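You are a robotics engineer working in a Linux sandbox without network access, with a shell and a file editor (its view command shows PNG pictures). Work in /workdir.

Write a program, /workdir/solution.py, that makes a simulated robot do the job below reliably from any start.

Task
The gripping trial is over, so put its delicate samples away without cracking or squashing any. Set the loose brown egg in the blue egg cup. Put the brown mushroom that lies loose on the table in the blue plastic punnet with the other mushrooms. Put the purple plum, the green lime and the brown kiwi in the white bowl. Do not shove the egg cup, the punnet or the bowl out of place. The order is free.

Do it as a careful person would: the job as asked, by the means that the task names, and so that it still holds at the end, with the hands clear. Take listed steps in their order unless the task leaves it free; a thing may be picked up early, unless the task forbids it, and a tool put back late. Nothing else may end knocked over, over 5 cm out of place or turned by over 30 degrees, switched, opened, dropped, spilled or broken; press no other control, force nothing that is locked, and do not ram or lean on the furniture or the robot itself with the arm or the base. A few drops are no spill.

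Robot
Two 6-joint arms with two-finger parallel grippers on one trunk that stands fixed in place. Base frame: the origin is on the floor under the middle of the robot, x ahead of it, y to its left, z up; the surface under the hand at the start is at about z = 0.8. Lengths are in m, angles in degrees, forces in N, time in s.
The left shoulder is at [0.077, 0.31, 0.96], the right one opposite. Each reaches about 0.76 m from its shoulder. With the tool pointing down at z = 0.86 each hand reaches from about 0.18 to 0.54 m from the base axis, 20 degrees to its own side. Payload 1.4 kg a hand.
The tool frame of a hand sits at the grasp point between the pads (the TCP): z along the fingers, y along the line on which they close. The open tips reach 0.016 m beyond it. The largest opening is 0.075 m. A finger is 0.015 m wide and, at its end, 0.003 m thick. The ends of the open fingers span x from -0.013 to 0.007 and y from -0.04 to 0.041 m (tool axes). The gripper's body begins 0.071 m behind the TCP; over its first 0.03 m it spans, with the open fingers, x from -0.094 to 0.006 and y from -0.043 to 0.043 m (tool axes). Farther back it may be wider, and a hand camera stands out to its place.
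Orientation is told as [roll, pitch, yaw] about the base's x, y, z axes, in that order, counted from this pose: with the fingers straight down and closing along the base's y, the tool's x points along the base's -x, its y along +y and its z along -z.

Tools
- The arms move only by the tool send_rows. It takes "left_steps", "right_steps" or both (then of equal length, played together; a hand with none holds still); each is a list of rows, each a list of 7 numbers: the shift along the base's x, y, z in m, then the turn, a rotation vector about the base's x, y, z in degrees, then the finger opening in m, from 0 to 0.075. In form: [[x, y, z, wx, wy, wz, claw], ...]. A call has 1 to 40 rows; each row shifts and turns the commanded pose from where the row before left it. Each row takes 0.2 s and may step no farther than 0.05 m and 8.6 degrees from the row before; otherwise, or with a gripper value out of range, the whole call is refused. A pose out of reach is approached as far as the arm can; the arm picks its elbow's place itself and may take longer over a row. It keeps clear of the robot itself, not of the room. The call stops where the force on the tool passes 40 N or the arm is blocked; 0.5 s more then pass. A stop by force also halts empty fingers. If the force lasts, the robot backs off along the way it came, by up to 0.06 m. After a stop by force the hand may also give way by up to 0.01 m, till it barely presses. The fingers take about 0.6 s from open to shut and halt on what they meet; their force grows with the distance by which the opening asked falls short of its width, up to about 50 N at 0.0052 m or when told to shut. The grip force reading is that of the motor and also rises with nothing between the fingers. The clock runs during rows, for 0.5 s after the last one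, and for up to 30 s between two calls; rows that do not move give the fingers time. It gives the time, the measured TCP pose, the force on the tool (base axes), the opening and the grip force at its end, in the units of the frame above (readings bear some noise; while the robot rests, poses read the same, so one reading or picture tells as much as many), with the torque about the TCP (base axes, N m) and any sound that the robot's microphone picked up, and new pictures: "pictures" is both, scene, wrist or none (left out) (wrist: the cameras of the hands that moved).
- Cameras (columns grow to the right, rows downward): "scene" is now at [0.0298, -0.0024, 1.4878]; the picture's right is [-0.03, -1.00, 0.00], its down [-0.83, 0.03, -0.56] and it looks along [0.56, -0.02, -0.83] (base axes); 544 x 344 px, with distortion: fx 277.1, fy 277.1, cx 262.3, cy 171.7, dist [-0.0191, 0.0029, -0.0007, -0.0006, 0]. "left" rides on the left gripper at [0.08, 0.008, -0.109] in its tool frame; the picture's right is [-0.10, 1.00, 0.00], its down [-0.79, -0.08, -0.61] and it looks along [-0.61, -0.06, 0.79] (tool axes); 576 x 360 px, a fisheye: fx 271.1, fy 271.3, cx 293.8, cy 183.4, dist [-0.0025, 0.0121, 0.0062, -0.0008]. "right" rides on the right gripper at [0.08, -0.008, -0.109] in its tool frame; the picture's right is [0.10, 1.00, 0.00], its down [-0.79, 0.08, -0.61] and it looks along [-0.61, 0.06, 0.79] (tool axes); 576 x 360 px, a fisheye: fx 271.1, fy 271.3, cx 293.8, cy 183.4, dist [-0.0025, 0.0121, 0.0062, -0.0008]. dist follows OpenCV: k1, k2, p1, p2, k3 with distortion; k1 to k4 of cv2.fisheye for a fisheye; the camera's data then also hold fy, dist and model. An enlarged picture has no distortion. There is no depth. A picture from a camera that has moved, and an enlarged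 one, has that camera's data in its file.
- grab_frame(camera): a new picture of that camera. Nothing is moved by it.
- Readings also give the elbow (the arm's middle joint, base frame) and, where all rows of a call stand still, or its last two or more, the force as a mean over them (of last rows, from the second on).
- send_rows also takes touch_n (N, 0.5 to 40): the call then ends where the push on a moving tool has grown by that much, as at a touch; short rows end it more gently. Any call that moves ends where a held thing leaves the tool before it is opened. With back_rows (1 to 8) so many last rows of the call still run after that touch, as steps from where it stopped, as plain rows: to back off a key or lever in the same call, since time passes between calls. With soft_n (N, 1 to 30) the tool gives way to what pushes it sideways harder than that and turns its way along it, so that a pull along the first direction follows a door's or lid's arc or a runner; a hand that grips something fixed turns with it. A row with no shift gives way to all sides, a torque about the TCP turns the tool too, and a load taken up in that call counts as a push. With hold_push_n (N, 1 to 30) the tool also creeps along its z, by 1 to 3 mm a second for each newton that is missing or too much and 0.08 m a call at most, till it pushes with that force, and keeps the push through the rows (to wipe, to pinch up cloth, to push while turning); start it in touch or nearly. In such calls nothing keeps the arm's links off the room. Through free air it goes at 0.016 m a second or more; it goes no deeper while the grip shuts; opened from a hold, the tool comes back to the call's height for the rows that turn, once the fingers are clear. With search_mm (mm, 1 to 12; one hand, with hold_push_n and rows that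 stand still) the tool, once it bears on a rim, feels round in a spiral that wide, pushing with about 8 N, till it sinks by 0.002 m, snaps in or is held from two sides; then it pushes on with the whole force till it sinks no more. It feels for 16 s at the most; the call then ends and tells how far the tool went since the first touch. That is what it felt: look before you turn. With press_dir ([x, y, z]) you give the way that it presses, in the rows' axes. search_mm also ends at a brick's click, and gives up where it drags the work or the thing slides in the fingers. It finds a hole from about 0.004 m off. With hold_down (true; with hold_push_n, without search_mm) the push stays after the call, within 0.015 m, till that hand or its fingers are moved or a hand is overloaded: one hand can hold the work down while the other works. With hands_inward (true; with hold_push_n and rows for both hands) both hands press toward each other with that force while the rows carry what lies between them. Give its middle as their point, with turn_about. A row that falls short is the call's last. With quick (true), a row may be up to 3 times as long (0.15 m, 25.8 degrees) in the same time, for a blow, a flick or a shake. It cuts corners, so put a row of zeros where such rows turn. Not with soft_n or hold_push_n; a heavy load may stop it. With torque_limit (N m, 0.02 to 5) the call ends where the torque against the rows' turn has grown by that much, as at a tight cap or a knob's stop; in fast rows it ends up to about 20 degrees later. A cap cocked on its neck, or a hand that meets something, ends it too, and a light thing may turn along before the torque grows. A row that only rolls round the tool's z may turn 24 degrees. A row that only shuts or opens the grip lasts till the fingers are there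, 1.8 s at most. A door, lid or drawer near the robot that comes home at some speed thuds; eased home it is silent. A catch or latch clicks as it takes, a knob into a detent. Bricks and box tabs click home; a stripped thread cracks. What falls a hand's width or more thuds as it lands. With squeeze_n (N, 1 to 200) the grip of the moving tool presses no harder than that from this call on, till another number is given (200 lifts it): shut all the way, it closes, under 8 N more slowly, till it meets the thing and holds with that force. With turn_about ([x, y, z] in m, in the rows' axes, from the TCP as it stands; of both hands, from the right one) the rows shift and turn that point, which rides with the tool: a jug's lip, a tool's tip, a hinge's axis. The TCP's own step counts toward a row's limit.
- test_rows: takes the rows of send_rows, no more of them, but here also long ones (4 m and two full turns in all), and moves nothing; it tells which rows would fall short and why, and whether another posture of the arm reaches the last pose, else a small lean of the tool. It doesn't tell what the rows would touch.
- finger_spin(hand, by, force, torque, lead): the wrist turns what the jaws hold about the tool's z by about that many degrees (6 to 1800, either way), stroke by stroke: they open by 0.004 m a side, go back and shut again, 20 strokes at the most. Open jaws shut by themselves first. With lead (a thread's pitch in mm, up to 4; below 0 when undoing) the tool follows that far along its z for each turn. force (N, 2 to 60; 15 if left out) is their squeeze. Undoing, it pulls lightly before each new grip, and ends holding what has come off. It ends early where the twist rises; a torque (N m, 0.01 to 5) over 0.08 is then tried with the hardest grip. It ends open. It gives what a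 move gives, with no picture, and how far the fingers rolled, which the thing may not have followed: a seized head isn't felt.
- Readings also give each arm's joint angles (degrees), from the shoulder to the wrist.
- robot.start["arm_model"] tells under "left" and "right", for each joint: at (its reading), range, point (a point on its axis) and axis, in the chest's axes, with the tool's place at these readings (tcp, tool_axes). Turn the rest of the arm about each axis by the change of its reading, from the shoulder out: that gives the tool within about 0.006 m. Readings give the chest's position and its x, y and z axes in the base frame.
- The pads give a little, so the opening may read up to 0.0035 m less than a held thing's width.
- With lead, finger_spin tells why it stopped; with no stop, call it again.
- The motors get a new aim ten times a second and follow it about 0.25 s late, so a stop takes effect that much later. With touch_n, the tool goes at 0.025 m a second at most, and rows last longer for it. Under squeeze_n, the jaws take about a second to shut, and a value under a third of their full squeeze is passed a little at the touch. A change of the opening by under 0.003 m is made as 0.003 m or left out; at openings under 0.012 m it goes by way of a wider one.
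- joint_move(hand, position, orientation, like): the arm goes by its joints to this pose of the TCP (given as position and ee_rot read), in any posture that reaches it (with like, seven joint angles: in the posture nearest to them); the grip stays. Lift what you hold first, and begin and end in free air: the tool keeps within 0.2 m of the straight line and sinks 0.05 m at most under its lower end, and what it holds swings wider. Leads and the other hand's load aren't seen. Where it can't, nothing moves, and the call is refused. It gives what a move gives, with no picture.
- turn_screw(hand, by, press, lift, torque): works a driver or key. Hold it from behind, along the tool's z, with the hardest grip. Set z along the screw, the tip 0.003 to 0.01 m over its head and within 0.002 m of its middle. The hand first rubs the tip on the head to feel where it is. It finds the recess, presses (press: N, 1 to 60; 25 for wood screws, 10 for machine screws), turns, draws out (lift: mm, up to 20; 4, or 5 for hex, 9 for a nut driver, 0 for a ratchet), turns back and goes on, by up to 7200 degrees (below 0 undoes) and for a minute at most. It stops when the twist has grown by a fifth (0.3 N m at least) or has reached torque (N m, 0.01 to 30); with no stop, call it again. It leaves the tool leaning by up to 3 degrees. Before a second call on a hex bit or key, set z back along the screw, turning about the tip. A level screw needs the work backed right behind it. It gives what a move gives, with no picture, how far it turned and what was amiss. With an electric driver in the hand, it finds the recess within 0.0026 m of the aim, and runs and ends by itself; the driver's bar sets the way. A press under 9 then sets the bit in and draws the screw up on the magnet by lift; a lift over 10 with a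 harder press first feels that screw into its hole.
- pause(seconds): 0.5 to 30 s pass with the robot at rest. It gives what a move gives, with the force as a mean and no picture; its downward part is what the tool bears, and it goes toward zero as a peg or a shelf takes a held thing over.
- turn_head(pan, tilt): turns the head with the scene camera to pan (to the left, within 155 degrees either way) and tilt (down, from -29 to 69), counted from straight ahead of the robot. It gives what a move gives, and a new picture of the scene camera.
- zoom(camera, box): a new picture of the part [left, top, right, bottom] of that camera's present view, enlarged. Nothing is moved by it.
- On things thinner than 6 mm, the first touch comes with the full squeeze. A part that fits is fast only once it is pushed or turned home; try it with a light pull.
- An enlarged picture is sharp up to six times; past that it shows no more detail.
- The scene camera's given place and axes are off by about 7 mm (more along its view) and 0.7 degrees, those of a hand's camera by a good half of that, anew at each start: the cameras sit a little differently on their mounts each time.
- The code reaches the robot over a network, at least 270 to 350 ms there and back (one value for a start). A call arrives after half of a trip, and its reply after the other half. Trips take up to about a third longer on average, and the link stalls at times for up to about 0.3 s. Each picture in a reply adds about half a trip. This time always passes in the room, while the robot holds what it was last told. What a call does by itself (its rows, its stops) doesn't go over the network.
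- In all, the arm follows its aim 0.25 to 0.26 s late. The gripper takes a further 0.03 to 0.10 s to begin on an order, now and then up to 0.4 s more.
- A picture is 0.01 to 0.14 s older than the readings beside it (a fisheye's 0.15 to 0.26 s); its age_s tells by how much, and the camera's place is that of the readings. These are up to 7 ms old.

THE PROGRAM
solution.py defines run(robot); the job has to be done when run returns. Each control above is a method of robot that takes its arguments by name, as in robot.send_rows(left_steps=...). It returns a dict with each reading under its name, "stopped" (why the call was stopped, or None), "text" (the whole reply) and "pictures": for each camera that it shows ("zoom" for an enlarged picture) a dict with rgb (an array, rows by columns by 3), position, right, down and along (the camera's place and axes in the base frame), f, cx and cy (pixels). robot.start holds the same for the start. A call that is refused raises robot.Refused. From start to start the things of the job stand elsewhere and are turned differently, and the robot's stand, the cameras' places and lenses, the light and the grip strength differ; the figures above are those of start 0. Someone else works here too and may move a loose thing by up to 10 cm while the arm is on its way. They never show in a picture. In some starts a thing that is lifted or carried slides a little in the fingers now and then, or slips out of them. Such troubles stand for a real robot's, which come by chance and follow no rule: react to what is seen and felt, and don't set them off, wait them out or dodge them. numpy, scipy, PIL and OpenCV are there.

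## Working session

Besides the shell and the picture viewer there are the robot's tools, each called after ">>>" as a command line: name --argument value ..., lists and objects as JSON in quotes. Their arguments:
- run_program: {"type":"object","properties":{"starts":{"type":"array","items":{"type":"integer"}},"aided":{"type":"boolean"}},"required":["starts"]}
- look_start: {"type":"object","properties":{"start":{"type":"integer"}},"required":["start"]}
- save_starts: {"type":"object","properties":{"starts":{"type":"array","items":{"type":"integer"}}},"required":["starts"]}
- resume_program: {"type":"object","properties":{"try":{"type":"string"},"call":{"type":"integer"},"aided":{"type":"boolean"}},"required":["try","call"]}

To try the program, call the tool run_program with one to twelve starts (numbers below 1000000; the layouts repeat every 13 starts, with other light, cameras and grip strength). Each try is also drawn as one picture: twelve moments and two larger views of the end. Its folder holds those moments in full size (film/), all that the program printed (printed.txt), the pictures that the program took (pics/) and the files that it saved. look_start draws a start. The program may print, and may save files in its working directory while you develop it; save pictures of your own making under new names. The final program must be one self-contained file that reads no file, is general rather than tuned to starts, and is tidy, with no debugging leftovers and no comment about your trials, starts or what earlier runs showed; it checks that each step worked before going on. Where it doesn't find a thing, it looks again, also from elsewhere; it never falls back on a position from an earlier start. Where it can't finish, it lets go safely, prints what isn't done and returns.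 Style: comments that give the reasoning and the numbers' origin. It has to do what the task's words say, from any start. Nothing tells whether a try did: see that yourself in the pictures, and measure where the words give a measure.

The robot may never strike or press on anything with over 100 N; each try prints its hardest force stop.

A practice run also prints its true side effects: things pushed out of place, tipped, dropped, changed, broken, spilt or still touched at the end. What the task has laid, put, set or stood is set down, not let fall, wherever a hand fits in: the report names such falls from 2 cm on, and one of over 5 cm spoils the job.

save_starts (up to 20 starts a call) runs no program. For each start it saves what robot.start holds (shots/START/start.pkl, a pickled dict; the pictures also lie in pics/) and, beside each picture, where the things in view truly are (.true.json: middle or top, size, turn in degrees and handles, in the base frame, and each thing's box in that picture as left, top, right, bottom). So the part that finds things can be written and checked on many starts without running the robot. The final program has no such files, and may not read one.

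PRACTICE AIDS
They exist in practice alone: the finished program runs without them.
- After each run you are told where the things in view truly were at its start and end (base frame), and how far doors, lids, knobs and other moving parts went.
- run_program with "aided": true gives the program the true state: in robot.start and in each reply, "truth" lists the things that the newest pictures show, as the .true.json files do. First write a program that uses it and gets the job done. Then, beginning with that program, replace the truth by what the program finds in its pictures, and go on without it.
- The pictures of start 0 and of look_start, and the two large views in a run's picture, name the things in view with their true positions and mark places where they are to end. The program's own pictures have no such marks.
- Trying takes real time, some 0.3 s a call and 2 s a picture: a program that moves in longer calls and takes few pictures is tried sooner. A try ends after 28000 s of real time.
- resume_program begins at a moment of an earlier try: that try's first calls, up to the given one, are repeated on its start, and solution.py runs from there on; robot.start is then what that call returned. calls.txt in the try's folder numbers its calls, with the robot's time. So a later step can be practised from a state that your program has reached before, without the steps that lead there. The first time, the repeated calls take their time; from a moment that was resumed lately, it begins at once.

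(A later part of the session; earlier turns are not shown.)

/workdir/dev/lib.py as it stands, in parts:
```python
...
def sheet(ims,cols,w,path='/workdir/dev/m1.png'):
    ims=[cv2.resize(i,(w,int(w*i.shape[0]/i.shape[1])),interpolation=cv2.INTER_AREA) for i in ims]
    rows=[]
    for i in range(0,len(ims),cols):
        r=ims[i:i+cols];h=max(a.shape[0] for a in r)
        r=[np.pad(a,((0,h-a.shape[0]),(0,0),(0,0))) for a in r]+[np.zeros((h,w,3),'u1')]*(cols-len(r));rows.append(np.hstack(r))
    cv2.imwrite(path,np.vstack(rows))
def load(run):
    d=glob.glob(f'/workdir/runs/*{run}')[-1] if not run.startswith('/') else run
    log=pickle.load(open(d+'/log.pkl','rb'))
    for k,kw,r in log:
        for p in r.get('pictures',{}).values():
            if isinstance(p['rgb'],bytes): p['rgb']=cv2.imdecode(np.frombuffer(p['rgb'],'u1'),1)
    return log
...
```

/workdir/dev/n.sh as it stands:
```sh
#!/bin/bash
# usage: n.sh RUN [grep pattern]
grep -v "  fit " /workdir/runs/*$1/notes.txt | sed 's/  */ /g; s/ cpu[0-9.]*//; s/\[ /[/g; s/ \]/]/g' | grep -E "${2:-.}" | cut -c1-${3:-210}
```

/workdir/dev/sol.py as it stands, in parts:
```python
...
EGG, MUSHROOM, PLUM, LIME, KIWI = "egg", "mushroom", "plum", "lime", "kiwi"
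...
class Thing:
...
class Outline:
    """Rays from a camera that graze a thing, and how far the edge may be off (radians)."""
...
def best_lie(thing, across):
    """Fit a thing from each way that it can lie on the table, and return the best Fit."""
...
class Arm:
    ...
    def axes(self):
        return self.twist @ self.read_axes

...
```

>>> run_program --starts '[96,97,98,99,100,101,102,103,104,105,106,107]'

```text
start 96: the program ran to its end; ended at 273 s after 141 calls; force stops 0; side effects: none; picture: runs/025_start96/film.png
truly, at the start (base frame, m): egg middle [0.47, 0.333, 0.819], turned 2.0 degrees; egg cup middle [0.667, 0.366, 0.831], turned 27.0 degrees; brown mushroom middle [0.497, 0.241, 0.819], turned -6.0 degrees; mushroom punnet middle [0.622, 0.17, 0.825], turned -90.0 degrees; plum middle [0.666, -0.333, 0.827]; cereal bowl middle [0.574, -0.047, 0.834], turned 67.0 degrees; lime middle [0.475, -0.242, 0.824]; kiwi middle [0.451, 0.124, 0.823]; small brown mushroom middle [0.6, 0.233, 0.82], turned 109.0 degrees; white mushroom middle [0.642, 0.205, 0.819], turned 10.0 degrees; small brown mushroom middle [0.597, 0.109, 0.821], turned -50.0 degrees; small brown mushroom middle [0.627, 0.145, 0.82], turned 42.0 degrees; white mushroom middle [0.664, 0.14, 0.818], turned -132.0 degrees
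truly, at the end (base frame, m): egg middle [0.667, 0.366, 0.86], turned -29.0 degrees; egg cup middle [0.667, 0.366, 0.831], turned 26.0 degrees; brown mushroom middle [0.586, 0.182, 0.822], turned 11.0 degrees; mushroom punnet middle [0.622, 0.17, 0.825], turned -90.0 degrees; plum middle [0.575, -0.005, 0.861]; cereal bowl middle [0.574, -0.047, 0.834], turned 67.0 degrees; lime middle [0.538, -0.059, 0.85]; kiwi middle [0.59, -0.046, 0.833]; force gauge middle [0.561, -0.83, 1.042], slid to -0.0 (shut 0.0, open 0.065)
truly, parts that move: force gauge slides from 0 (shut) to 65 (open) mm: -0 at the start, -0 to -0 on the way, -0 at the end; left soft finger tip turns from 0 (shut) to 40 (open) degrees: -0 at the start, -0 to -0 on the way, -0 at the end; left soft finger upper link turns from 0 (shut) to 40 (open) degrees: -0.1 at the start, -0.1 to -0.1 on the way, -0.1 at the end; left soft finger lower link turns from 0 (shut) to 40 (open) degrees: -0.1 at the start, -0.1 to -0.1 on the way, -0.1 at the end; left soft finger root turns from 0 (shut) to 40 (open) degrees: -0.2 at the start, -0.2 to -0.2 on the way, -0.2 at the end; air pump switch slides from 0 (shut) to 16 (open) mm: 0 at the start, 0 to 0 on the way, 0 at the end; right soft finger tip turns from 0 (shut) to 40 (open) degrees: -0 at the start, -0 to -0 on the way, -0 at the end; right soft finger upper link turns from 0 (shut) to 40 (open) degrees: -0.1 at the start, -0.1 to -0.1 on the way, -0.1 at the end
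the kiwi is in the bowl
the lime is in the bowl
the plum is in the bowl
the mushroom is in the punnet
the egg is in the egg cup

start 97: the program ran to its end; ended at 266 s after 138 calls; force stops 0; side effects: none; picture: runs/025_start97/film.png
truly, at the start (base frame, m): egg middle [0.468, 0.318, 0.819], turned -148.0 degrees; egg cup middle [0.618, 0.282, 0.831], turned 63.0 degrees; brown mushroom middle [0.451, 0.044, 0.819], turned 145.0 degrees; mushroom punnet middle [0.59, 0.086, 0.825], turned -90.0 degrees; plum middle [0.631, -0.36, 0.827]; cereal bowl middle [0.58, -0.144, 0.834], turned -90.0 degrees; lime middle [0.541, -0.379, 0.824]; kiwi middle [0.434, -0.121, 0.823]; small brown mushroom middle [0.565, 0.025, 0.821], turned -50.0 degrees; small brown mushroom middle [0.595, 0.061, 0.82], turned 42.0 degrees; small brown mushroom middle [0.568, 0.149, 0.82], turned 109.0 degrees; white mushroom middle [0.632, 0.056, 0.818], turned -132.0 degrees
truly, at the end (base frame, m): egg middle [0.618, 0.282, 0.859], turned -52.0 degrees; egg cup middle [0.618, 0.282, 0.831], turned 64.0 degrees; brown mushroom middle [0.553, 0.088, 0.823], turned -122.0 degrees; mushroom punnet middle [0.59, 0.086, 0.825], turned -90.0 degrees; plum middle [0.548, -0.165, 0.855]; cereal bowl middle [0.58, -0.144, 0.834], turned -90.0 degrees; lime middle [0.556, -0.116, 0.844]; kiwi middle [0.595, -0.145, 0.832]; gauge power key middle [0.528, -0.864, 0.995], slid to -0.0 (shut 0.0, open 0.002); force gauge middle [0.561, -0.88, 1.042], slid to -0.0 (shut 0.0, open 0.065)
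truly, parts that move: gauge power key slides from 0 (shut) to 2 (open) mm: -0 at the start, -0 to -0 on the way, -0 at the end; force gauge slides from 0 (shut) to 65 (open) mm: -0 at the start, -0 to -0 on the way, -0 at the end; left soft finger upper link turns from 0 (shut) to 40 (open) degrees: -0.1 at the start, -0.1 to -0.1 on the way, -0.1 at the end; left soft finger tip turns from 0 (shut) to 40 (open) degrees: -0 at the start, -0 to -0 on the way, -0 at the end; left soft finger lower link turns from 0 (shut) to 40 (open) degrees: -0.1 at the start, -0.1 to -0.1 on the way, -0.1 at the end; left soft finger root turns from 0 (shut) to 40 (open) degrees: -0.2 at the start, -0.2 to -0.2 on the way, -0.2 at the end; right soft finger tip turns from 0 (shut) to 40 (open) degrees: -0 at the start, -0 to -0 on the way, -0 at the end; right soft finger upper link turns from 0 (shut) to 40 (open) degrees: -0.1 at the start, -0.1 to -0.1 on the way, -0.1 at the end
the kiwi is in the bowl
the lime is in the bowl
the plum is in the bowl
the mushroom is in the punnet
the egg is in the egg cup

start 98: the program ran to its end; ended at 269 s after 137 calls; force stops 0; side effects: none; picture: runs/025_start98/film.png
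truly, at the start (base frame, m): egg middle [0.492, 0.46, 0.82], turned -160.0 degrees; egg cup middle [0.627, 0.36, 0.831], turned 133.0 degrees; brown mushroom middle [0.502, 0.121, 0.819], turned -30.0 degrees; mushroom punnet middle [0.64, 0.159, 0.825], turned -90.0 degrees; plum middle [0.604, -0.227, 0.827]; cereal bowl middle [0.642, -0.065, 0.834], turned -1.0 degrees; lime middle [0.506, -0.142, 0.824]; kiwi middle [0.5, -0.037, 0.823]; small brown mushroom middle [0.618, 0.222, 0.82], turned 109.0 degrees; white mushroom middle [0.66, 0.194, 0.819], turned 10.0 degrees; small brown mushroom middle [0.615, 0.098, 0.821], turned -50.0 degrees; small brown mushroom middle [0.645, 0.134, 0.82], turned 42.0 degrees; white mushroom middle [0.682, 0.129, 0.818], turned -132.0 degrees
truly, at the end (base frame, m): egg middle [0.627, 0.36, 0.859], turned -45.0 degrees; egg cup middle [0.627, 0.36, 0.831], turned 132.0 degrees; brown mushroom middle [0.603, 0.171, 0.822], turned 74.0 degrees; mushroom punnet middle [0.64, 0.159, 0.825], turned -90.0 degrees; plum middle [0.656, -0.1, 0.847]; cereal bowl middle [0.642, -0.065, 0.834], turned -1.0 degrees; lime middle [0.608, -0.083, 0.852]; kiwi middle [0.651, -0.051, 0.833]; gauge power key middle [0.578, -0.864, 0.995], slid to -0.0 (shut 0.0, open 0.002); force gauge middle [0.611, -0.88, 1.042], slid to -0.0 (shut 0.0, open 0.065)
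truly, parts that move: gauge power key slides from 0 (shut) to 2 (open) mm: -0 at the start, -0 to -0 on the way, -0 at the end; force gauge slides from 0 (shut) to 65 (open) mm: -0 at the start, -0 to -0 on the way, -0 at the end
the kiwi is in the bowl
the lime is in the bowl
the plum is in the bowl
the mushroom is in the punnet
the egg is in the egg cup

start 99: the program ran to its end; ended at 281 s after 144 calls; force stops 0; side effects: none; picture: runs/025_start99/film.png
truly, at the start (base frame, m): egg middle [0.485, 0.422, 0.82], turned -110.0 degrees; egg cup middle [0.639, 0.302, 0.831], turned -56.0 degrees; brown mushroom middle [0.423, 0.129, 0.819], turned 17.0 degrees; mushroom punnet middle [0.59, 0.162, 0.825], turned -90.0 degrees; plum middle [0.635, -0.335, 0.827]; cereal bowl middle [0.558, -0.155, 0.834], turned 15.0 degrees; lime middle [0.476, -0.36, 0.824]; kiwi middle [0.439, 0.015, 0.823]; small brown mushroom middle [0.568, 0.225, 0.82], turned 109.0 degrees; small brown mushroom middle [0.565, 0.101, 0.821], turned -50.0 degrees
truly, at the end (base frame, m): egg middle [0.638, 0.302, 0.859], turned -115.0 degrees; egg cup middle [0.639, 0.301, 0.831], turned -57.0 degrees; brown mushroom middle [0.567, 0.176, 0.823], turned 47.0 degrees; mushroom punnet middle [0.59, 0.162, 0.825], turned -90.0 degrees; plum middle [0.52, -0.143, 0.852]; cereal bowl middle [0.558, -0.155, 0.834], turned 15.0 degrees; lime middle [0.54, -0.189, 0.847]; kiwi middle [0.575, -0.143, 0.834]; force gauge middle [0.561, -0.88, 1.042], slid to -0.0 (shut 0.0, open 0.065)
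truly, parts that move: left soft finger upper link turns from 0 (shut) to 40 (open) degrees: -0.1 at the start, -0.1 to -0.1 on the way, -0.1 at the end; left soft finger tip turns from 0 (shut) to 40 (open) degrees: -0 at the start, -0 to -0 on the way, -0 at the end; left soft finger lower link turns from 0 (shut) to 40 (open) degrees: -0.1 at the start, -0.1 to -0.1 on the way, -0.1 at the end; left soft finger root turns from 0 (shut) to 40 (open) degrees: -0.2 at the start, -0.2 to -0.2 on the way, -0.2 at the end; air pump switch slides from 0 (shut) to 16 (open) mm: 0 at the start, 0 to 0 on the way, 0 at the end; right soft finger tip turns from 0 (shut) to 40 (open) degrees: -0 at the start, -0 to -0 on the way, -0 at the end; right soft finger upper link turns from 0 (shut) to 40 (open) degrees: -0.1 at the start, -0.1 to -0.1 on the way, -0.1 at the end; right soft finger lower link turns from 0 (shut) to 40 (open) degrees: -0.1 at the start, -0.1 to -0.1 on the way, -0.1 at the end
the kiwi is in the bowl
the lime is in the bowl
the plum is in the bowl
the mushroom is in the punnet
the egg is in the egg cup

start 100: the program ran to its end; ended at 293 s after 137 calls; force stops 0; side effects: none; picture: runs/025_start100/film.png
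truly, at the start (base frame, m): egg middle [0.462, 0.287, 0.819], turned -23.0 degrees; egg cup middle [0.417, 0.415, 0.831], turned -15.0 degrees; brown mushroom middle [0.386, 0.092, 0.819], turned -98.0 degrees; mushroom punnet middle [0.505, 0.169, 0.825], turned -90.0 degrees; plum middle [0.497, -0.268, 0.827]; cereal bowl middle [0.495, -0.06, 0.834], turned -90.0 degrees; lime middle [0.373, -0.223, 0.824]; kiwi middle [0.367, 0.011, 0.823]; small brown mushroom middle [0.483, 0.232, 0.82], turned 110.0 degrees; small brown mushroom middle [0.48, 0.108, 0.821], turned -50.0 degrees; white mushroom middle [0.525, 0.204, 0.819], turned 11.0 degrees; left soft finger upper link middle [0.705, -0.603, 0.885], turned to -0.1 degrees (shut 0.0, open 40.0); left soft finger lower link middle [0.705, -0.603, 0.862], turned to -0.1 degrees (shut 0.0, open 40.0); left soft finger tip middle [0.705, -0.604, 0.908], turned to -0.0 degrees (shut 0.0, open 40.0); left soft finger root middle [0.705, -0.603, 0.839], turned to -0.2 degrees (shut 0.0, open 40.0); small foam sheet middle [0.825, -0.304, 0.802], turned -90.0 degrees
truly, at the end (base frame, m): egg middle [0.417, 0.415, 0.86], turned -15.0 degrees; egg cup middle [0.417, 0.415, 0.831], turned -16.0 degrees; brown mushroom middle [0.47, 0.175, 0.822], turned 23.0 degrees; mushroom punnet middle [0.505, 0.169, 0.825], turned -90.0 degrees; plum middle [0.476, -0.026, 0.848]; cereal bowl middle [0.495, -0.06, 0.834], turned -90.0 degrees; lime middle [0.468, -0.075, 0.843]; kiwi middle [0.522, -0.054, 0.838]; force gauge middle [0.511, -0.83, 1.042], slid to -0.0 (shut 0.0, open 0.065)
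truly, parts that move: left soft finger upper link turns from 0 (shut) to 40 (open) degrees: -0.1 at the start, -0.1 to -0.1 on the way, -0.1 at the end; left soft finger lower link turns from 0 (shut) to 40 (open) degrees: -0.1 at the start, -0.1 to -0.1 on the way, -0.1 at the end; left soft finger tip turns from 0 (shut) to 40 (open) degrees: -0 at the start, -0 to -0 on the way, -0 at the end; left soft finger root turns from 0 (shut) to 40 (open) degrees: -0.2 at the start, -0.2 to -0.2 on the way, -0.2 at the end; force gauge slides from 0 (shut) to 65 (open) mm: -0 at the start, -0 to -0 on the way, -0 at the end; gauge power key slides from 0 (shut) to 2 (open) mm: -0 at the start, -0 to -0 on the way, -0 at the end
the kiwi is in the bowl
the lime is in the bowl
the plum is in the bowl
the mushroom is in the punnet
the egg is in the egg cup

start 101: the program ran to its end; ended at 254 s after 139 calls; force stops 0; side effects: plum was let fall 4 cm into its place; picture: runs/025_start101/film.png
truly, at the start (base frame, m): egg middle [0.522, 0.222, 0.819], turned 10.0 degrees; egg cup middle [0.644, 0.322, 0.831], turned -142.0 degrees; brown mushroom middle [0.531, 0.016, 0.819], turned 12.0 degrees; mushroom punnet middle [0.683, 0.07, 0.825], turned -90.0 degrees; plum middle [0.658, -0.352, 0.827]; cereal bowl middle [0.672, -0.148, 0.834], turned -166.0 degrees; lime middle [0.477, -0.215, 0.824]; kiwi middle [0.515, -0.067, 0.823]; small brown mushroom middle [0.661, 0.133, 0.82], turned 109.0 degrees; white mushroom middle [0.703, 0.105, 0.819], turned 10.0 degrees; small brown mushroom middle [0.688, 0.045, 0.82], turned 42.0 degrees; small brown mushroom middle [0.658, 0.009, 0.821], turned -50.0 degrees; white mushroom middle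 [0.725, 0.04, 0.818], turned -132.0 degrees
truly, at the end (base frame, m): egg middle [0.644, 0.322, 0.86], turned -61.0 degrees; egg cup middle [0.644, 0.322, 0.831], turned -142.0 degrees; brown mushroom middle [0.669, 0.081, 0.824], turned 23.0 degrees; mushroom punnet middle [0.683, 0.07, 0.825], turned -90.0 degrees; plum middle [0.65, -0.126, 0.843]; cereal bowl middle [0.672, -0.148, 0.834], turned -166.0 degrees; lime middle [0.652, -0.174, 0.846]; kiwi middle [0.698, -0.147, 0.836]
truly, parts that move: left soft finger upper link turns from 0 (shut) to 40 (open) degrees: -0.1 at the start, -0.1 to -0.1 on the way, -0.1 at the end; left soft finger tip turns from 0 (shut) to 40 (open) degrees: -0 at the start, -0 to -0 on the way, -0 at the end; left soft finger lower link turns from 0 (shut) to 40 (open) degrees: -0.1 at the start, -0.1 to -0.1 on the way, -0.1 at the end; left soft finger root turns from 0 (shut) to 40 (open) degrees: -0.2 at the start, -0.2 to -0.2 on the way, -0.2 at the end
the kiwi is in the bowl
the lime is in the bowl
the plum is in the bowl
the mushroom is in the punnet
the egg is in the egg cup

start 102: the program ran to its end; ended at 299 s after 152 calls; force stops 0; side effects: none; picture: runs/025_start102/film.png
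truly, at the start (base frame, m): egg middle [0.613, 0.182, 0.825], turned -68.0 degrees; egg cup middle [0.6, 0.29, 0.831], turned 50.0 degrees; brown mushroom middle [0.474, 0.111, 0.819], turned -130.0 degrees; mushroom punnet middle [0.588, 0.069, 0.825], turned -90.0 degrees; plum middle [0.561, -0.411, 0.827]; cereal bowl middle [0.578, -0.16, 0.834], turned -90.0 degrees; lime middle [0.456, -0.344, 0.824]; kiwi middle [0.448, -0.156, 0.823]; small brown mushroom middle [0.566, 0.132, 0.82], turned 109.0 degrees; white mushroom middle [0.608, 0.104, 0.819], turned 10.0 degrees; small brown mushroom middle [0.593, 0.045, 0.82], turned 43.0 degrees; small brown mushroom middle [0.562, 0.008, 0.821], turned -50.0 degrees; white mushroom middle [0.63, 0.039, 0.818], turned -133.0 degrees
truly, at the end (base frame, m): egg middle [0.602, 0.293, 0.872], turned 56.0 degrees; egg cup middle [0.601, 0.29, 0.831], turned 51.0 degrees; brown mushroom middle [0.572, 0.079, 0.824], turned -152.0 degrees; mushroom punnet middle [0.588, 0.068, 0.825], turned -90.0 degrees; plum middle [0.56, -0.126, 0.858]; cereal bowl middle [0.578, -0.16, 0.834], turned -90.0 degrees; lime middle [0.543, -0.178, 0.848]; kiwi middle [0.596, -0.157, 0.834]; force gauge middle [0.511, -0.93, 1.042], slid to -0.0 (shut 0.0, open 0.065)
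truly, parts that move: force gauge slides from 0 (shut) to 65 (open) mm: -0 at the start, -0 to -0 on the way, -0 at the end; left soft finger upper link turns from 0 (shut) to 40 (open) degrees: -0.1 at the start, -0.1 to -0.1 on the way, -0.1 at the end; left soft finger tip turns from 0 (shut) to 40 (open) degrees: -0 at the start, -0 to -0 on the way, -0 at the end; left soft finger lower link turns from 0 (shut) to 40 (open) degrees: -0.1 at the start, -0.1 to -0.1 on the way, -0.1 at the end; left soft finger root turns from 0 (shut) to 40 (open) degrees: -0.2 at the start, -0.2 to -0.2 on the way, -0.2 at the end; air pump switch slides from 0 (shut) to 16 (open) mm: 0 at the start, 0 to 0 on the way, 0 at the end; right soft finger tip turns from 0 (shut) to 40 (open) degrees: -0 at the start, -0 to -0 on the way, -0 at the end; right soft finger upper link turns from 0 (shut) to 40 (open) degrees: -0.1 at the start, -0.1 to -0.1 on the way, -0.1 at the end
the kiwi is in the bowl
the lime is in the bowl
the plum is in the bowl
the mushroom is in the punnet
the egg is in the egg cup

start 103: the program ran to its end; ended at 276 s after 136 calls; force stops 0; side effects: none; picture: runs/025_start103/film.png
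truly, at the start (base frame, m): egg middle [0.512, 0.29, 0.819], turned -53.0 degrees; egg cup middle [0.592, 0.368, 0.831], turned 10.0 degrees; brown mushroom middle [0.376, 0.091, 0.819], turned 5.0 degrees; mushroom punnet middle [0.593, 0.07, 0.825], turned -90.0 degrees; plum middle [0.624, -0.33, 0.827]; cereal bowl middle [0.6, -0.124, 0.834], turned 2.0 degrees; lime middle [0.462, -0.33, 0.824]; kiwi middle [0.459, 0.047, 0.823]; small brown mushroom middle [0.568, 0.009, 0.821], turned -50.0 degrees; small brown mushroom middle [0.598, 0.045, 0.82], turned 42.0 degrees; white mushroom middle [0.635, 0.04, 0.818], turned -132.0 degrees
truly, at the end (base frame, m): egg middle [0.593, 0.367, 0.867], turned 47.0 degrees; egg cup middle [0.592, 0.368, 0.831], turned 10.0 degrees; brown mushroom middle [0.56, 0.079, 0.822], turned 57.0 degrees; mushroom punnet middle [0.593, 0.07, 0.825], turned -90.0 degrees; plum middle [0.61, -0.086, 0.853]; cereal bowl middle [0.6, -0.124, 0.834], turned 2.0 degrees; lime middle [0.567, -0.111, 0.851]; kiwi middle [0.615, -0.133, 0.833]
truly, parts that move: left soft finger upper link turns from 0 (shut) to 40 (open) degrees: -0.1 at the start, -0.1 to -0.1 on the way, -0.1 at the end; left soft finger tip turns from 0 (shut) to 40 (open) degrees: -0 at the start, -0 to -0 on the way, -0 at the end; left soft finger lower link turns from 0 (shut) to 40 (open) degrees: -0.1 at the start, -0.1 to -0.1 on the way, -0.1 at the end; left soft finger root turns from 0 (shut) to 40 (open) degrees: -0.2 at the start, -0.2 to -0.2 on the way, -0.2 at the end; force gauge slides from 0 (shut) to 65 (open) mm: -0 at the start, -0 to -0 on the way, -0 at the end
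the kiwi is in the bowl
the lime is in the bowl
the plum is in the bowl
the mushroom is in the punnet
the egg is in the egg cup

start 104: the program ran to its end; ended at 269 s after 134 calls; force stops 0; side effects: none; picture: runs/025_start104/film.png
truly, at the start (base frame, m): egg middle [0.486, 0.345, 0.819], turned 170.0 degrees; egg cup middle [0.469, 0.204, 0.831], turned -169.0 degrees; brown mushroom middle [0.377, 0.164, 0.819], turned -33.0 degrees; mushroom punnet middle [0.578, 0.07, 0.825], turned -90.0 degrees; plum middle [0.553, -0.389, 0.827]; cereal bowl middle [0.581, -0.185, 0.834], turned 90.0 degrees; lime middle [0.442, -0.404, 0.824]; kiwi middle [0.404, -0.179, 0.823]; small brown mushroom middle [0.553, 0.009, 0.821], turned -50.0 degrees; small brown mushroom middle [0.583, 0.045, 0.82], turned 42.0 degrees; white mushroom middle [0.62, 0.04, 0.818], turned -132.0 degrees; small brown mushroom middle [0.556, 0.133, 0.82], turned 109.0 degrees
truly, at the end (base frame, m): egg middle [0.469, 0.204, 0.86], turned 165.0 degrees; egg cup middle [0.469, 0.204, 0.831], turned -169.0 degrees; brown mushroom middle [0.542, 0.079, 0.822], turned 69.0 degrees; mushroom punnet middle [0.578, 0.07, 0.825], turned -90.0 degrees; plum middle [0.567, -0.149, 0.849]; cereal bowl middle [0.581, -0.185, 0.834], turned 90.0 degrees; lime middle [0.551, -0.2, 0.849]; kiwi middle [0.604, -0.185, 0.835]; force gauge middle [0.511, -0.93, 1.042], slid to -0.0 (shut 0.0, open 0.065)
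truly, parts that move: left soft finger upper link turns from 0 (shut) to 40 (open) degrees: -0.1 at the start, -0.1 to -0.1 on the way, -0.1 at the end; left soft finger tip turns from 0 (shut) to 40 (open) degrees: -0 at the start, -0 to -0 on the way, -0 at the end; left soft finger lower link turns from 0 (shut) to 40 (open) degrees: -0.1 at the start, -0.1 to -0.1 on the way, -0.1 at the end; left soft finger root turns from 0 (shut) to 40 (open) degrees: -0.2 at the start, -0.2 to -0.2 on the way, -0.2 at the end; air pump switch slides from 0 (shut) to 16 (open) mm: 0 at the start, 0 to 0 on the way, 0 at the end; right soft finger tip turns from 0 (shut) to 40 (open) degrees: -0 at the start, -0 to -0 on the way, -0 at the end; right soft finger lower link turns from 0 (shut) to 40 (open) degrees: -0.1 at the start, -0.1 to -0.1 on the way, -0.1 at the end; right soft finger upper link turns from 0 (shut) to 40 (open) degrees: -0.1 at the start, -0.1 to -0.1 on the way, -0.1 at the end
the kiwi is in the bowl
the lime is in the bowl
the plum is in the bowl
the mushroom is in the punnet
the egg is in the egg cup

start 105: the program ran to its end; ended at 264 s after 135 calls; force stops 0; side effects: none; picture: runs/025_start105/film.png
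truly, at the start (base frame, m): egg middle [0.606, 0.235, 0.819], turned 65.0 degrees; egg cup middle [0.597, 0.389, 0.831], turned -69.0 degrees; brown mushroom middle [0.554, 0.007, 0.819], turned 30.0 degrees; mushroom punnet middle [0.687, 0.12, 0.825], turned -90.0 degrees; plum middle [0.641, -0.36, 0.827]; cereal bowl middle [0.677, -0.11, 0.834], turned -90.0 degrees; lime middle [0.586, -0.282, 0.824]; kiwi middle [0.502, -0.09, 0.823]; small brown mushroom middle [0.665, 0.183, 0.82], turned 109.0 degrees; white mushroom middle [0.707, 0.155, 0.819], turned 10.0 degrees; small brown mushroom middle [0.662, 0.059, 0.821], turned -50.0 degrees; small brown mushroom middle [0.692, 0.095, 0.82], turned 42.0 degrees; white mushroom middle [0.729, 0.09, 0.818], turned -132.0 degrees
truly, at the end (base frame, m): egg middle [0.597, 0.39, 0.86], turned -33.0 degrees; egg cup middle [0.597, 0.39, 0.831], turned -70.0 degrees; brown mushroom middle [0.672, 0.13, 0.824], turned 44.0 degrees; mushroom punnet middle [0.687, 0.12, 0.825], turned -90.0 degrees; plum middle [0.68, -0.149, 0.855]; cereal bowl middle [0.677, -0.11, 0.834], turned -90.0 degrees; lime middle [0.644, -0.115, 0.849]; kiwi middle [0.697, -0.099, 0.835]; force gauge middle [0.611, -0.88, 1.042], slid to -0.0 (shut 0.0, open 0.065)
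truly, parts that move: left soft finger upper link turns from 0 (shut) to 40 (open) degrees: -0.1 at the start, -0.1 to -0.1 on the way, -0.1 at the end; left soft finger tip turns from 0 (shut) to 40 (open) degrees: -0 at the start, -0 to -0 on the way, -0 at the end; left soft finger lower link turns from 0 (shut) to 40 (open) degrees: -0.1 at the start, -0.1 to -0.1 on the way, -0.1 at the end; left soft finger root turns from 0 (shut) to 40 (open) degrees: -0.2 at the start, -0.2 to -0.2 on the way, -0.2 at the end; right soft finger tip turns from 0 (shut) to 40 (open) degrees: -0 at the start, -0 to -0 on the way, -0 at the end; air pump switch slides from 0 (shut) to 16 (open) mm: 0 at the start, 0 to 0 on the way, 0 at the end; right soft finger lower link turns from 0 (shut) to 40 (open) degrees: -0.1 at the start, -0.1 to -0.1 on the way, -0.1 at the end; right soft finger root turns from 0 (shut) to 40 (open) degrees: -0.2 at the start, -0.2 to -0.2 on the way, -0.2 at the end
the kiwi is in the bowl
the lime is in the bowl
the plum is in the bowl
the mushroom is in the punnet
the egg is in the egg cup

start 106: the program ran to its end; ended at 275 s after 142 calls; force stops 0; side effects: none; picture: runs/025_start106/film.png
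truly, at the start (base frame, m): egg middle [0.507, 0.402, 0.819], turned -163.0 degrees; egg cup middle [0.618, 0.268, 0.831], turned 53.0 degrees; brown mushroom middle [0.421, 0.125, 0.819], turned -179.0 degrees; mushroom punnet middle [0.624, 0.12, 0.825], turned -90.0 degrees; plum middle [0.577, -0.343, 0.827]; cereal bowl middle [0.632, -0.064, 0.834], turned 2.0 degrees; lime middle [0.662, -0.272, 0.824]; kiwi middle [0.505, 0.064, 0.823]; small brown mushroom middle [0.599, 0.059, 0.821], turned -50.0 degrees
truly, at the end (base frame, m): egg middle [0.619, 0.268, 0.859], turned -90.0 degrees; egg cup middle [0.619, 0.268, 0.831], turned 54.0 degrees; brown mushroom middle [0.595, 0.118, 0.822], turned 159.0 degrees; mushroom punnet middle [0.624, 0.12, 0.825], turned -90.0 degrees; plum middle [0.615, -0.025, 0.857]; cereal bowl middle [0.632, -0.064, 0.834], turned 2.0 degrees; lime middle [0.595, -0.072, 0.851]; kiwi middle [0.649, -0.06, 0.834]; force gauge middle [0.561, -0.88, 1.042], slid to -0.0 (shut 0.0, open 0.065)
truly, parts that move: force gauge slides from 0 (shut) to 65 (open) mm: -0 at the start, -0 to -0 on the way, -0 at the end; left soft finger upper link turns from 0 (shut) to 40 (open) degrees: -0.1 at the start, -0.1 to -0.1 on the way, -0.1 at the end; left soft finger tip turns from 0 (shut) to 40 (open) degrees: -0 at the start, -0 to -0 on the way, -0 at the end; left soft finger lower link turns from 0 (shut) to 40 (open) degrees: -0.1 at the start, -0.1 to -0.1 on the way, -0.1 at the end; left soft finger root turns from 0 (shut) to 40 (open) degrees: -0.2 at the start, -0.2 to -0.2 on the way, -0.2 at the end; right soft finger tip turns from 0 (shut) to 40 (open) degrees: -0 at the start, -0 to -0 on the way, -0 at the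 end; right soft finger lower link turns from 0 (shut) to 40 (open) degrees: -0.1 at the start, -0.1 to -0.1 on the way, -0.1 at the end; right soft finger upper link turns from 0 (shut) to 40 (open) degrees: -0.1 at the start, -0.1 to -0.1 on the way, -0.1 at the end
the kiwi is in the bowl
the lime is in the bowl
the plum is in the bowl
the mushroom is in the punnet
the egg is in the egg cup

start 107: the program ran to its end; ended at 267 s after 146 calls; force stops 0; side effects: none; picture: runs/025_start107/film.png
truly, at the start (base frame, m): egg middle [0.626, 0.366, 0.82], turned -94.0 degrees; egg cup middle [0.639, 0.443, 0.831], turned -119.0 degrees; brown mushroom middle [0.525, 0.214, 0.819], turned -180.0 degrees; mushroom punnet middle [0.64, 0.151, 0.825], turned -90.0 degrees; plum middle [0.664, -0.316, 0.827]; cereal bowl middle [0.63, -0.079, 0.834], turned -90.0 degrees; lime middle [0.505, -0.101, 0.824]; kiwi middle [0.513, 0.046, 0.823]; small brown mushroom middle [0.618, 0.214, 0.82], turned 109.0 degrees; white mushroom middle [0.66, 0.186, 0.819], turned 10.0 degrees; small brown mushroom middle [0.645, 0.126, 0.82], turned 42.0 degrees; small brown mushroom middle [0.615, 0.09, 0.821], turned -50.0 degrees; white mushroom middle [0.682, 0.121, 0.818], turned -132.0 degrees
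truly, at the end (base frame, m): egg middle [0.639, 0.443, 0.86], turned 142.0 degrees; egg cup middle [0.64, 0.443, 0.831], turned -119.0 degrees; brown mushroom middle [0.621, 0.161, 0.823], turned 171.0 degrees; mushroom punnet middle [0.64, 0.151, 0.825], turned -90.0 degrees; plum middle [0.592, -0.079, 0.854]; cereal bowl middle [0.63, -0.079, 0.834], turned -90.0 degrees; lime middle [0.63, -0.114, 0.841]; kiwi middle [0.642, -0.065, 0.833]; force gauge middle [0.611, -0.88, 1.042], slid to -0.0 (shut 0.0, open 0.065)
truly, parts that move: left soft finger upper link turns from 0 (shut) to 40 (open) degrees: -0.1 at the start, -0.1 to -0.1 on the way, -0.1 at the end; left soft finger tip turns from 0 (shut) to 40 (open) degrees: -0 at the start, -0 to -0 on the way, -0 at the end; left soft finger lower link turns from 0 (shut) to 40 (open) degrees: -0.1 at the start, -0.1 to -0.1 on the way, -0.1 at the end; left soft finger root turns from 0 (shut) to 40 (open) degrees: -0.2 at the start, -0.2 to -0.2 on the way, -0.2 at the end; air pump switch slides from 0 (shut) to 16 (open) mm: 0 at the start, 0 to 0 on the way, 0 at the end; force gauge slides from 0 (shut) to 65 (open) mm: -0 at the start, -0 to -0 on the way, -0 at the end
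the kiwi is in the bowl
the lime is in the bowl
the plum is in the bowl
the mushroom is in the punnet
the egg is in the egg cup
```

View /workdir/runs/025_start102/film.png

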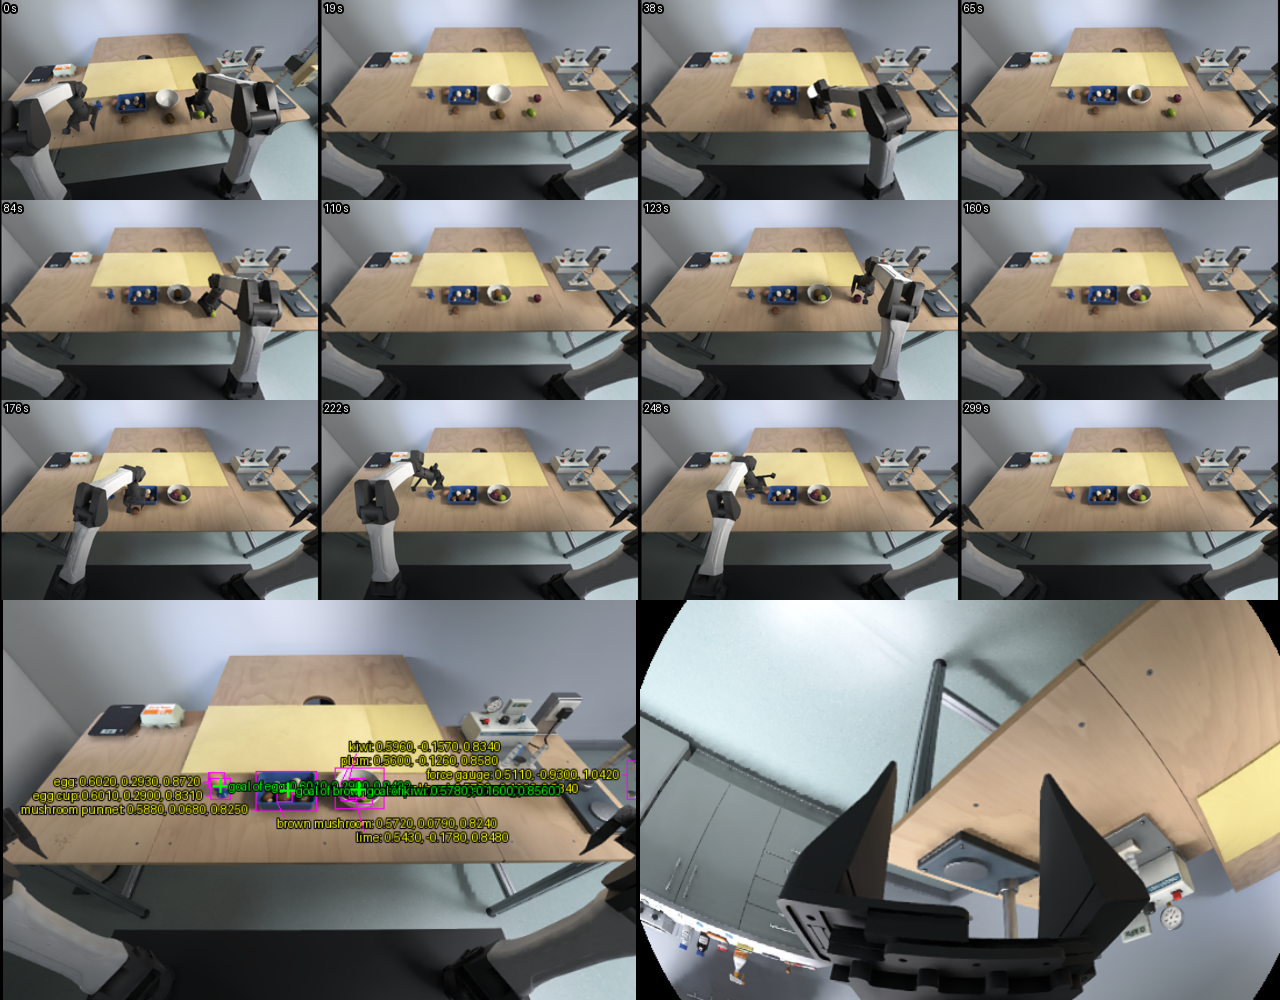

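```bash
cd /workdir; ls runs/025_start102 runs/025_start102/film; ls runs/025_start102/pics | tail -30 | tr '\n' ' '; cat dev/fl2.py
```

```text
runs/025_start102:
calls.txt
film
film.png
pics
printed.txt
solution.py

runs/025_start102/film:
00_0s.png
01_19s.png
02_38s.png
03_65s.png
04_84s.png
05_110s.png
06_123s.png
07_160s.png
08_176s.png
09_222s.png
10_248s.png
11_299s.png
145_left.json 145_left.png 146_zoom.json 146_zoom.png 147_scene.json 147_scene.png 150_left.json 150_left.png 151_zoom.json 151_zoom.png 152_scene.json 152_scene.png 154_left.json 154_left.png 155_zoom.json 155_zoom.png 156_scene.json 156_scene.png 165_left.json 165_left.png 166_zoom.json 166_zoom.png 168_left.json 168_left.png 169_zoom.json 169_zoom.png 176_scene.json 176_scene.png 177_zoom.json 177_zoom.png import glob,re,pickle,sys,numpy as np
out=[]
for d in sorted(glob.glob('/workdir/runs/*')):
    if not sys.argv[1]<=d.split('/')[-1][:3]: continue
    try: log=pickle.load(open(d+'/log.pkl','rb'));txt=open(d+'/notes.txt').read()
    except: continue
    m=re.findall(r'#(\d+) t=\d+ ARRIVED egg cup.*\n *release \[(.*?)\] h(-?\d+)/d(-?\d+) err\[(.*?)\] true \[(.*?)\] (\d+)',txt)
    if m:
        n,p,h,dip,e,t,tilt=m[-1];z=[t for t in log[int(n)+3][2].get('truth') or [] if t['name']=='egg']
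        if z: out.append(f"{d.split('start')[-1]}:d{dip}/t{tilt} z{float(t.split()[2])-800:.0f}>{z[0]['centre'][2]*1000-800:.0f}/t{z[0]['tilt']}")
print(*out,sep=' | ')
```

```bash
cd /workdir/dev; python - <<'E'
from lib import *
d='/workdir/runs/025_start102/pics/'
ims=[cv2.imread(d+n+'.png') for n in ('151_zoom','155_zoom','154_left','166_zoom','169_zoom','177_zoom')]
sheet(ims,3,400)
E
python fl2.py 013 | tr '|' '\n' | grep -E "^ ?(11|24|37|50|63|76|89):"
```

```text
 24:d-81/t2 z78>68/t7 
 63:d-86/t36 z81>71/t21 
 76:d-79/t13 z89>69/t12 
 63:d-81/t11 z79>68/t4 
 89:d-85/t9 z77>69/t2 
```

View /workdir/dev/m1.png

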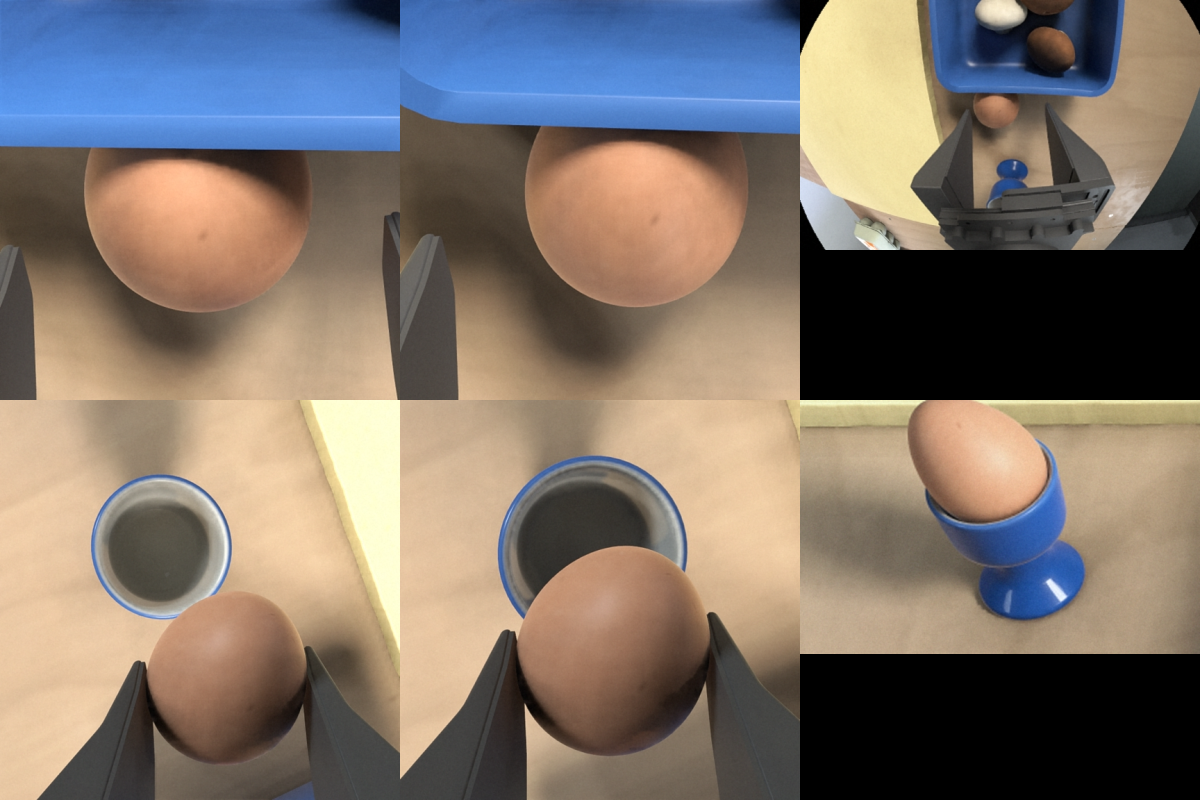

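```bash
cd /workdir/dev; for r in 013_start24 014_start24 017_start63 019_start63 019_start76 020_start63 024_start89; do echo $r; ./n.sh $r "^ egg \[|look left egg at|TOOK egg|release.*true.* [0-9]+$" 250 | sed -E 's/shift.*twist\[[^]]*\]//; s/^#[0-9]+ t=[0-9]+ look left egg//; s/err\[[^]]*\]//' | grep -v "release.* h.*d-[0-3]\?[0-9] " | tr '\n' ';' | cut -c1-700; echo; done; python - <<'E'
import pickle
L=pickle.load(open('/workdir/runs/024_start89/log.pkl','rb'))
print([t for t in L[0][2]['truth'] if t['name']=='egg'])
E
```

```text
013_start24
 egg [605.9 187.7 820.7] h-15/d10 ; egg [595.9 183.7 820.7] h1/d18 ; at[565.6 182.1 914.3][0. 20. -0.]  h-141/d-33 ; egg [595.8 183.3 820.7] h0/d19 ; at[571.6 183.6 921.1][0. 26. 1.]  h43/d35 ; at[575.4 172.2 910.][89. -4. -11.]  h-123/d-28 ; at[591.3 181.2 864.4][85. 1. -14.]  h-132/d-36 ;#203 TOOK egg opening 0.041 held [-1.6 0. 10.5];

014_start24
 egg [605.9 187.8 820.7] h-14/d10 ; at[578.1 191.4 916.5][-14. 26. -1.]  h-112/d-44 ; at[586.3 180.8 920.3][84. 2. -12.]  h-114/d-45 ; at[610.2 184.7 867.2][85. -0. -13.]  h-105/d-40 ;#148 TOOK egg opening 0.0427 held [-2. 0. 3.7]; release [589.2 294.1 876.8] h-87/d-81  true [601. 287. 878.] 2;

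017_start63
 egg [622.7 186.7 825.5] h-94/d-36 ; egg [622.1 186.2 825.6] h-93/d-36 ; egg [621.4 186.6 825.5] h-92/d-36 ; egg [624.2 184. 820.8] h-79/d-5 ; egg [630. 184.6 820.8] h-58/d2 ; egg [629. 184.9 820.8] h-58/d5 ; egg [629.7 186.6 820.8] h-50/d6 ; at[620.8 215.4 919.1][-65. 46. -1.]  h-97/d-35 ; at[592.8 200.7 921.7][94. -1. -7.]  h-96/d-34 ; at[626.3 188.8 869.8][90. 0. -15.]  h-106/d-50 ;#185 TOOK egg opening 0.0422 held [-2.1 0. 8.9]; egg [568.1 187.1 820.5] h-35/d12 ; at[555. 214.9 935.6][-63. 34. -1.]  h-57/d29 ; at[567.6 193.1 850.2][-80. 40. -0.]  h-71/d3 ;#207 TOOK egg opening 0.0407 held [-6.3 0. 7.2]; release [607.5 294.4 868.5] h131/d74  true [602. 183. 932.] 52;

019_start63
 egg [622.6 187. 825.6] h-93/d-35 ; egg [622. 186.8 825.6] h-93/d-35 ; egg [625.3 185.9 825.6] h-98/d-41 ; egg [623.2 187. 825.5] h-94/d-37 ; at[590.7 190. 910.3][94. -1. -6.]  h-118/d-51 ; at[634.6 187.7 864.2][90. 0. -14.]  h-115/d-51 ; at[619.3 189.7 860.6][90. 0. -13.]  h-155/d-65 ; at[615.2 185.9 859.8][94. -5. -7.]  h-140/d-63 ; at[633.7 192.2 869.9][96. -1. -15.]  h-90/d-58 ; at[612.6 185.8 850.7][95. -5. -5.]  h-133/d-54 ; egg [626.6 186.6 820.8] h-60/d7 ; at[621. 216.6 912.][-64. 47. -0.]  h-102/d-30 ; at[597.2 200.2 919.2][83. 10. -13.]  h94/d16 ; at[624.2 177. 851.8][90. 0. -13.]  h-148/d-66 ; at[623.9 191.9 858.8][90. -1. -14.]  h-99/d-58 ; at[612.3 192.6 862.4][94. 0. -7.]  h-13

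019_start76
 egg [607.6 194.8 820.7] h-12/d10 ; egg [607.6 194.6 820.7] h-14/d10 ; egg [607.6 194.8 820.7] h-12/d10 ; at[580.2 201.1 909.][-14. 31. -1.]  h-107/d-41 ; at[588.6 187. 915.7][89. 7. -12.]  h-114/d-45 ; at[613. 198.6 857.7][90. 5. -13.]  h-105/d-39 ; at[605.2 192.4 868.7][90. -0. -15.]  h-101/d-43 ; at[596.9 195.2 861.7][94. -4. -7.]  h-118/d-59 ;#148 TOOK egg opening 0.042 held [3. 0. 1.5]; release [586.1 302.6 881.1] h56/d-79  true [603. 293. 889.] 13;

020_start63
 egg [627.3 190.5 820.6] h-13/d10 ; at[595.8 214.7 920.6][-89. 33. 7.]  h-104/d-57 ; at[630.4 207. 857.5][-80. 30. 7.]  h-103/d-53 ; at[620.9 193. 859.][-90. 25. 13.]  h-99/d-37 ;#132 TOOK egg opening 0.0422 held [-6.2 0. 4.2]; release [606.9 294. 878.3] h30/d-81  true [602. 291. 879.] 11;

024_start89
 egg [605.2 186.3 820.6] h-13/d11 ; at[581. 187.9 910.][-14. 26. -2.]  h-111/d-46 ; at[594.5 185.9 916.4][89. 6. -13.]  h-109/d-46 ; at[604.6 190.7 859.2][90. 5. -13.]  h-103/d-42 ; at[597.6 185.8 858.][95. 0. -7.]  h-100/d-49 ;#138 TOOK egg opening 0.0426 held [1.1 0. 5.6]; release [587.8 290. 877.2] h177/d-85  true [598. 286. 877.] 9;

[{'name': 'egg', 'centre': [0.613, 0.182, 0.825], 'size': [0.043, 0.043, 0.057], 'yaw': -68.0, 'tilt': 51, 'foot_top_z': [0.786, 0.865]}]
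```

```bash
cd /workdir/dev; cat > eo.py <<'E'
from lib import *
def lie(t): a=t.axes[:,0];return f'{np.degrees(np.arctan2(a[1],a[0])):.0f}/{-np.degrees(np.arcsin(a[2])):.0f}'
for r in '014_start24 017_start63 019_start63 019_start76 020_start63 024_start89'.split():
    S=pickle.load(open(f'/workdir/runs/{r}/states.pkl','rb'));seq=[];A=[];B=[];C=[]
    for n in sorted(S):
        e=[t for t in S[n]['things'] if t[0]==EGG]
        if not e: continue
        _,p,ax,os=e[0];os=[Outline(*o) for o in os]
        if not os: continue
        if len(os)==1: seq=os;continue
        if np.allclose(os[0].origin,seq[0].origin): continue
        seq=[os[0]]+seq
        A.append(lie(Thing(EGG,p,ax)))
        B.append(lie(best_lie(Thing(EGG,p,ax,(seq[0],*seq[1:][-3:])),0.0005).things[0]))
        C.append(lie(best_lie(Thing(EGG,p,ax,tuple(seq)),0.0005).things[0]))
    print(r,'\n  was',*A,'\n  old3',*B,'\n  all',*C)
E
python eo.py
```

```text
014_start24 
  was -112/-44 -114/-45 
  old3 -112/-44 -111/-44 
  all -112/-44 -111/-44
017_start63 
  was -97/-35 -96/-34 -57/29 
  old3 -97/-35 106/10 -57/30 
  all -97/-35 106/10 -57/30
019_start63 
  was -118/-51 -115/-51 -155/-65 -140/-63 -90/-58 -133/-54 -102/-30 94/16 -148/-66 -99/-58 -131/-50 
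  old3 -117/-50 -118/-51 -110/-51 -122/-54 -122/-54 -128/-55 -102/-30 -119/-49 -117/-47 -121/-51 -122/-51 
  all -117/-50 -118/-51 -110/-51 -123/-55 -124/-55 -131/-55 -102/-30 -119/-49 -117/-47 -121/-51 -124/-52
019_start76 
  was -107/-41 -114/-45 -105/-39 -101/-43 
  old3 -108/-41 -111/-42 -107/-41 -107/-41 
  all -108/-41 -111/-42 -107/-41 -107/-41
020_start63 
  was -104/-57 -103/-53 
  old3 -105/-58 -103/-53 
  all -105/-58 -103/-53
024_start89 
  was -111/-46 -109/-46 -103/-42 
  old3 -111/-47 -108/-46 -108/-46 
  all -111/-47 -108/-46 -108/-46
```

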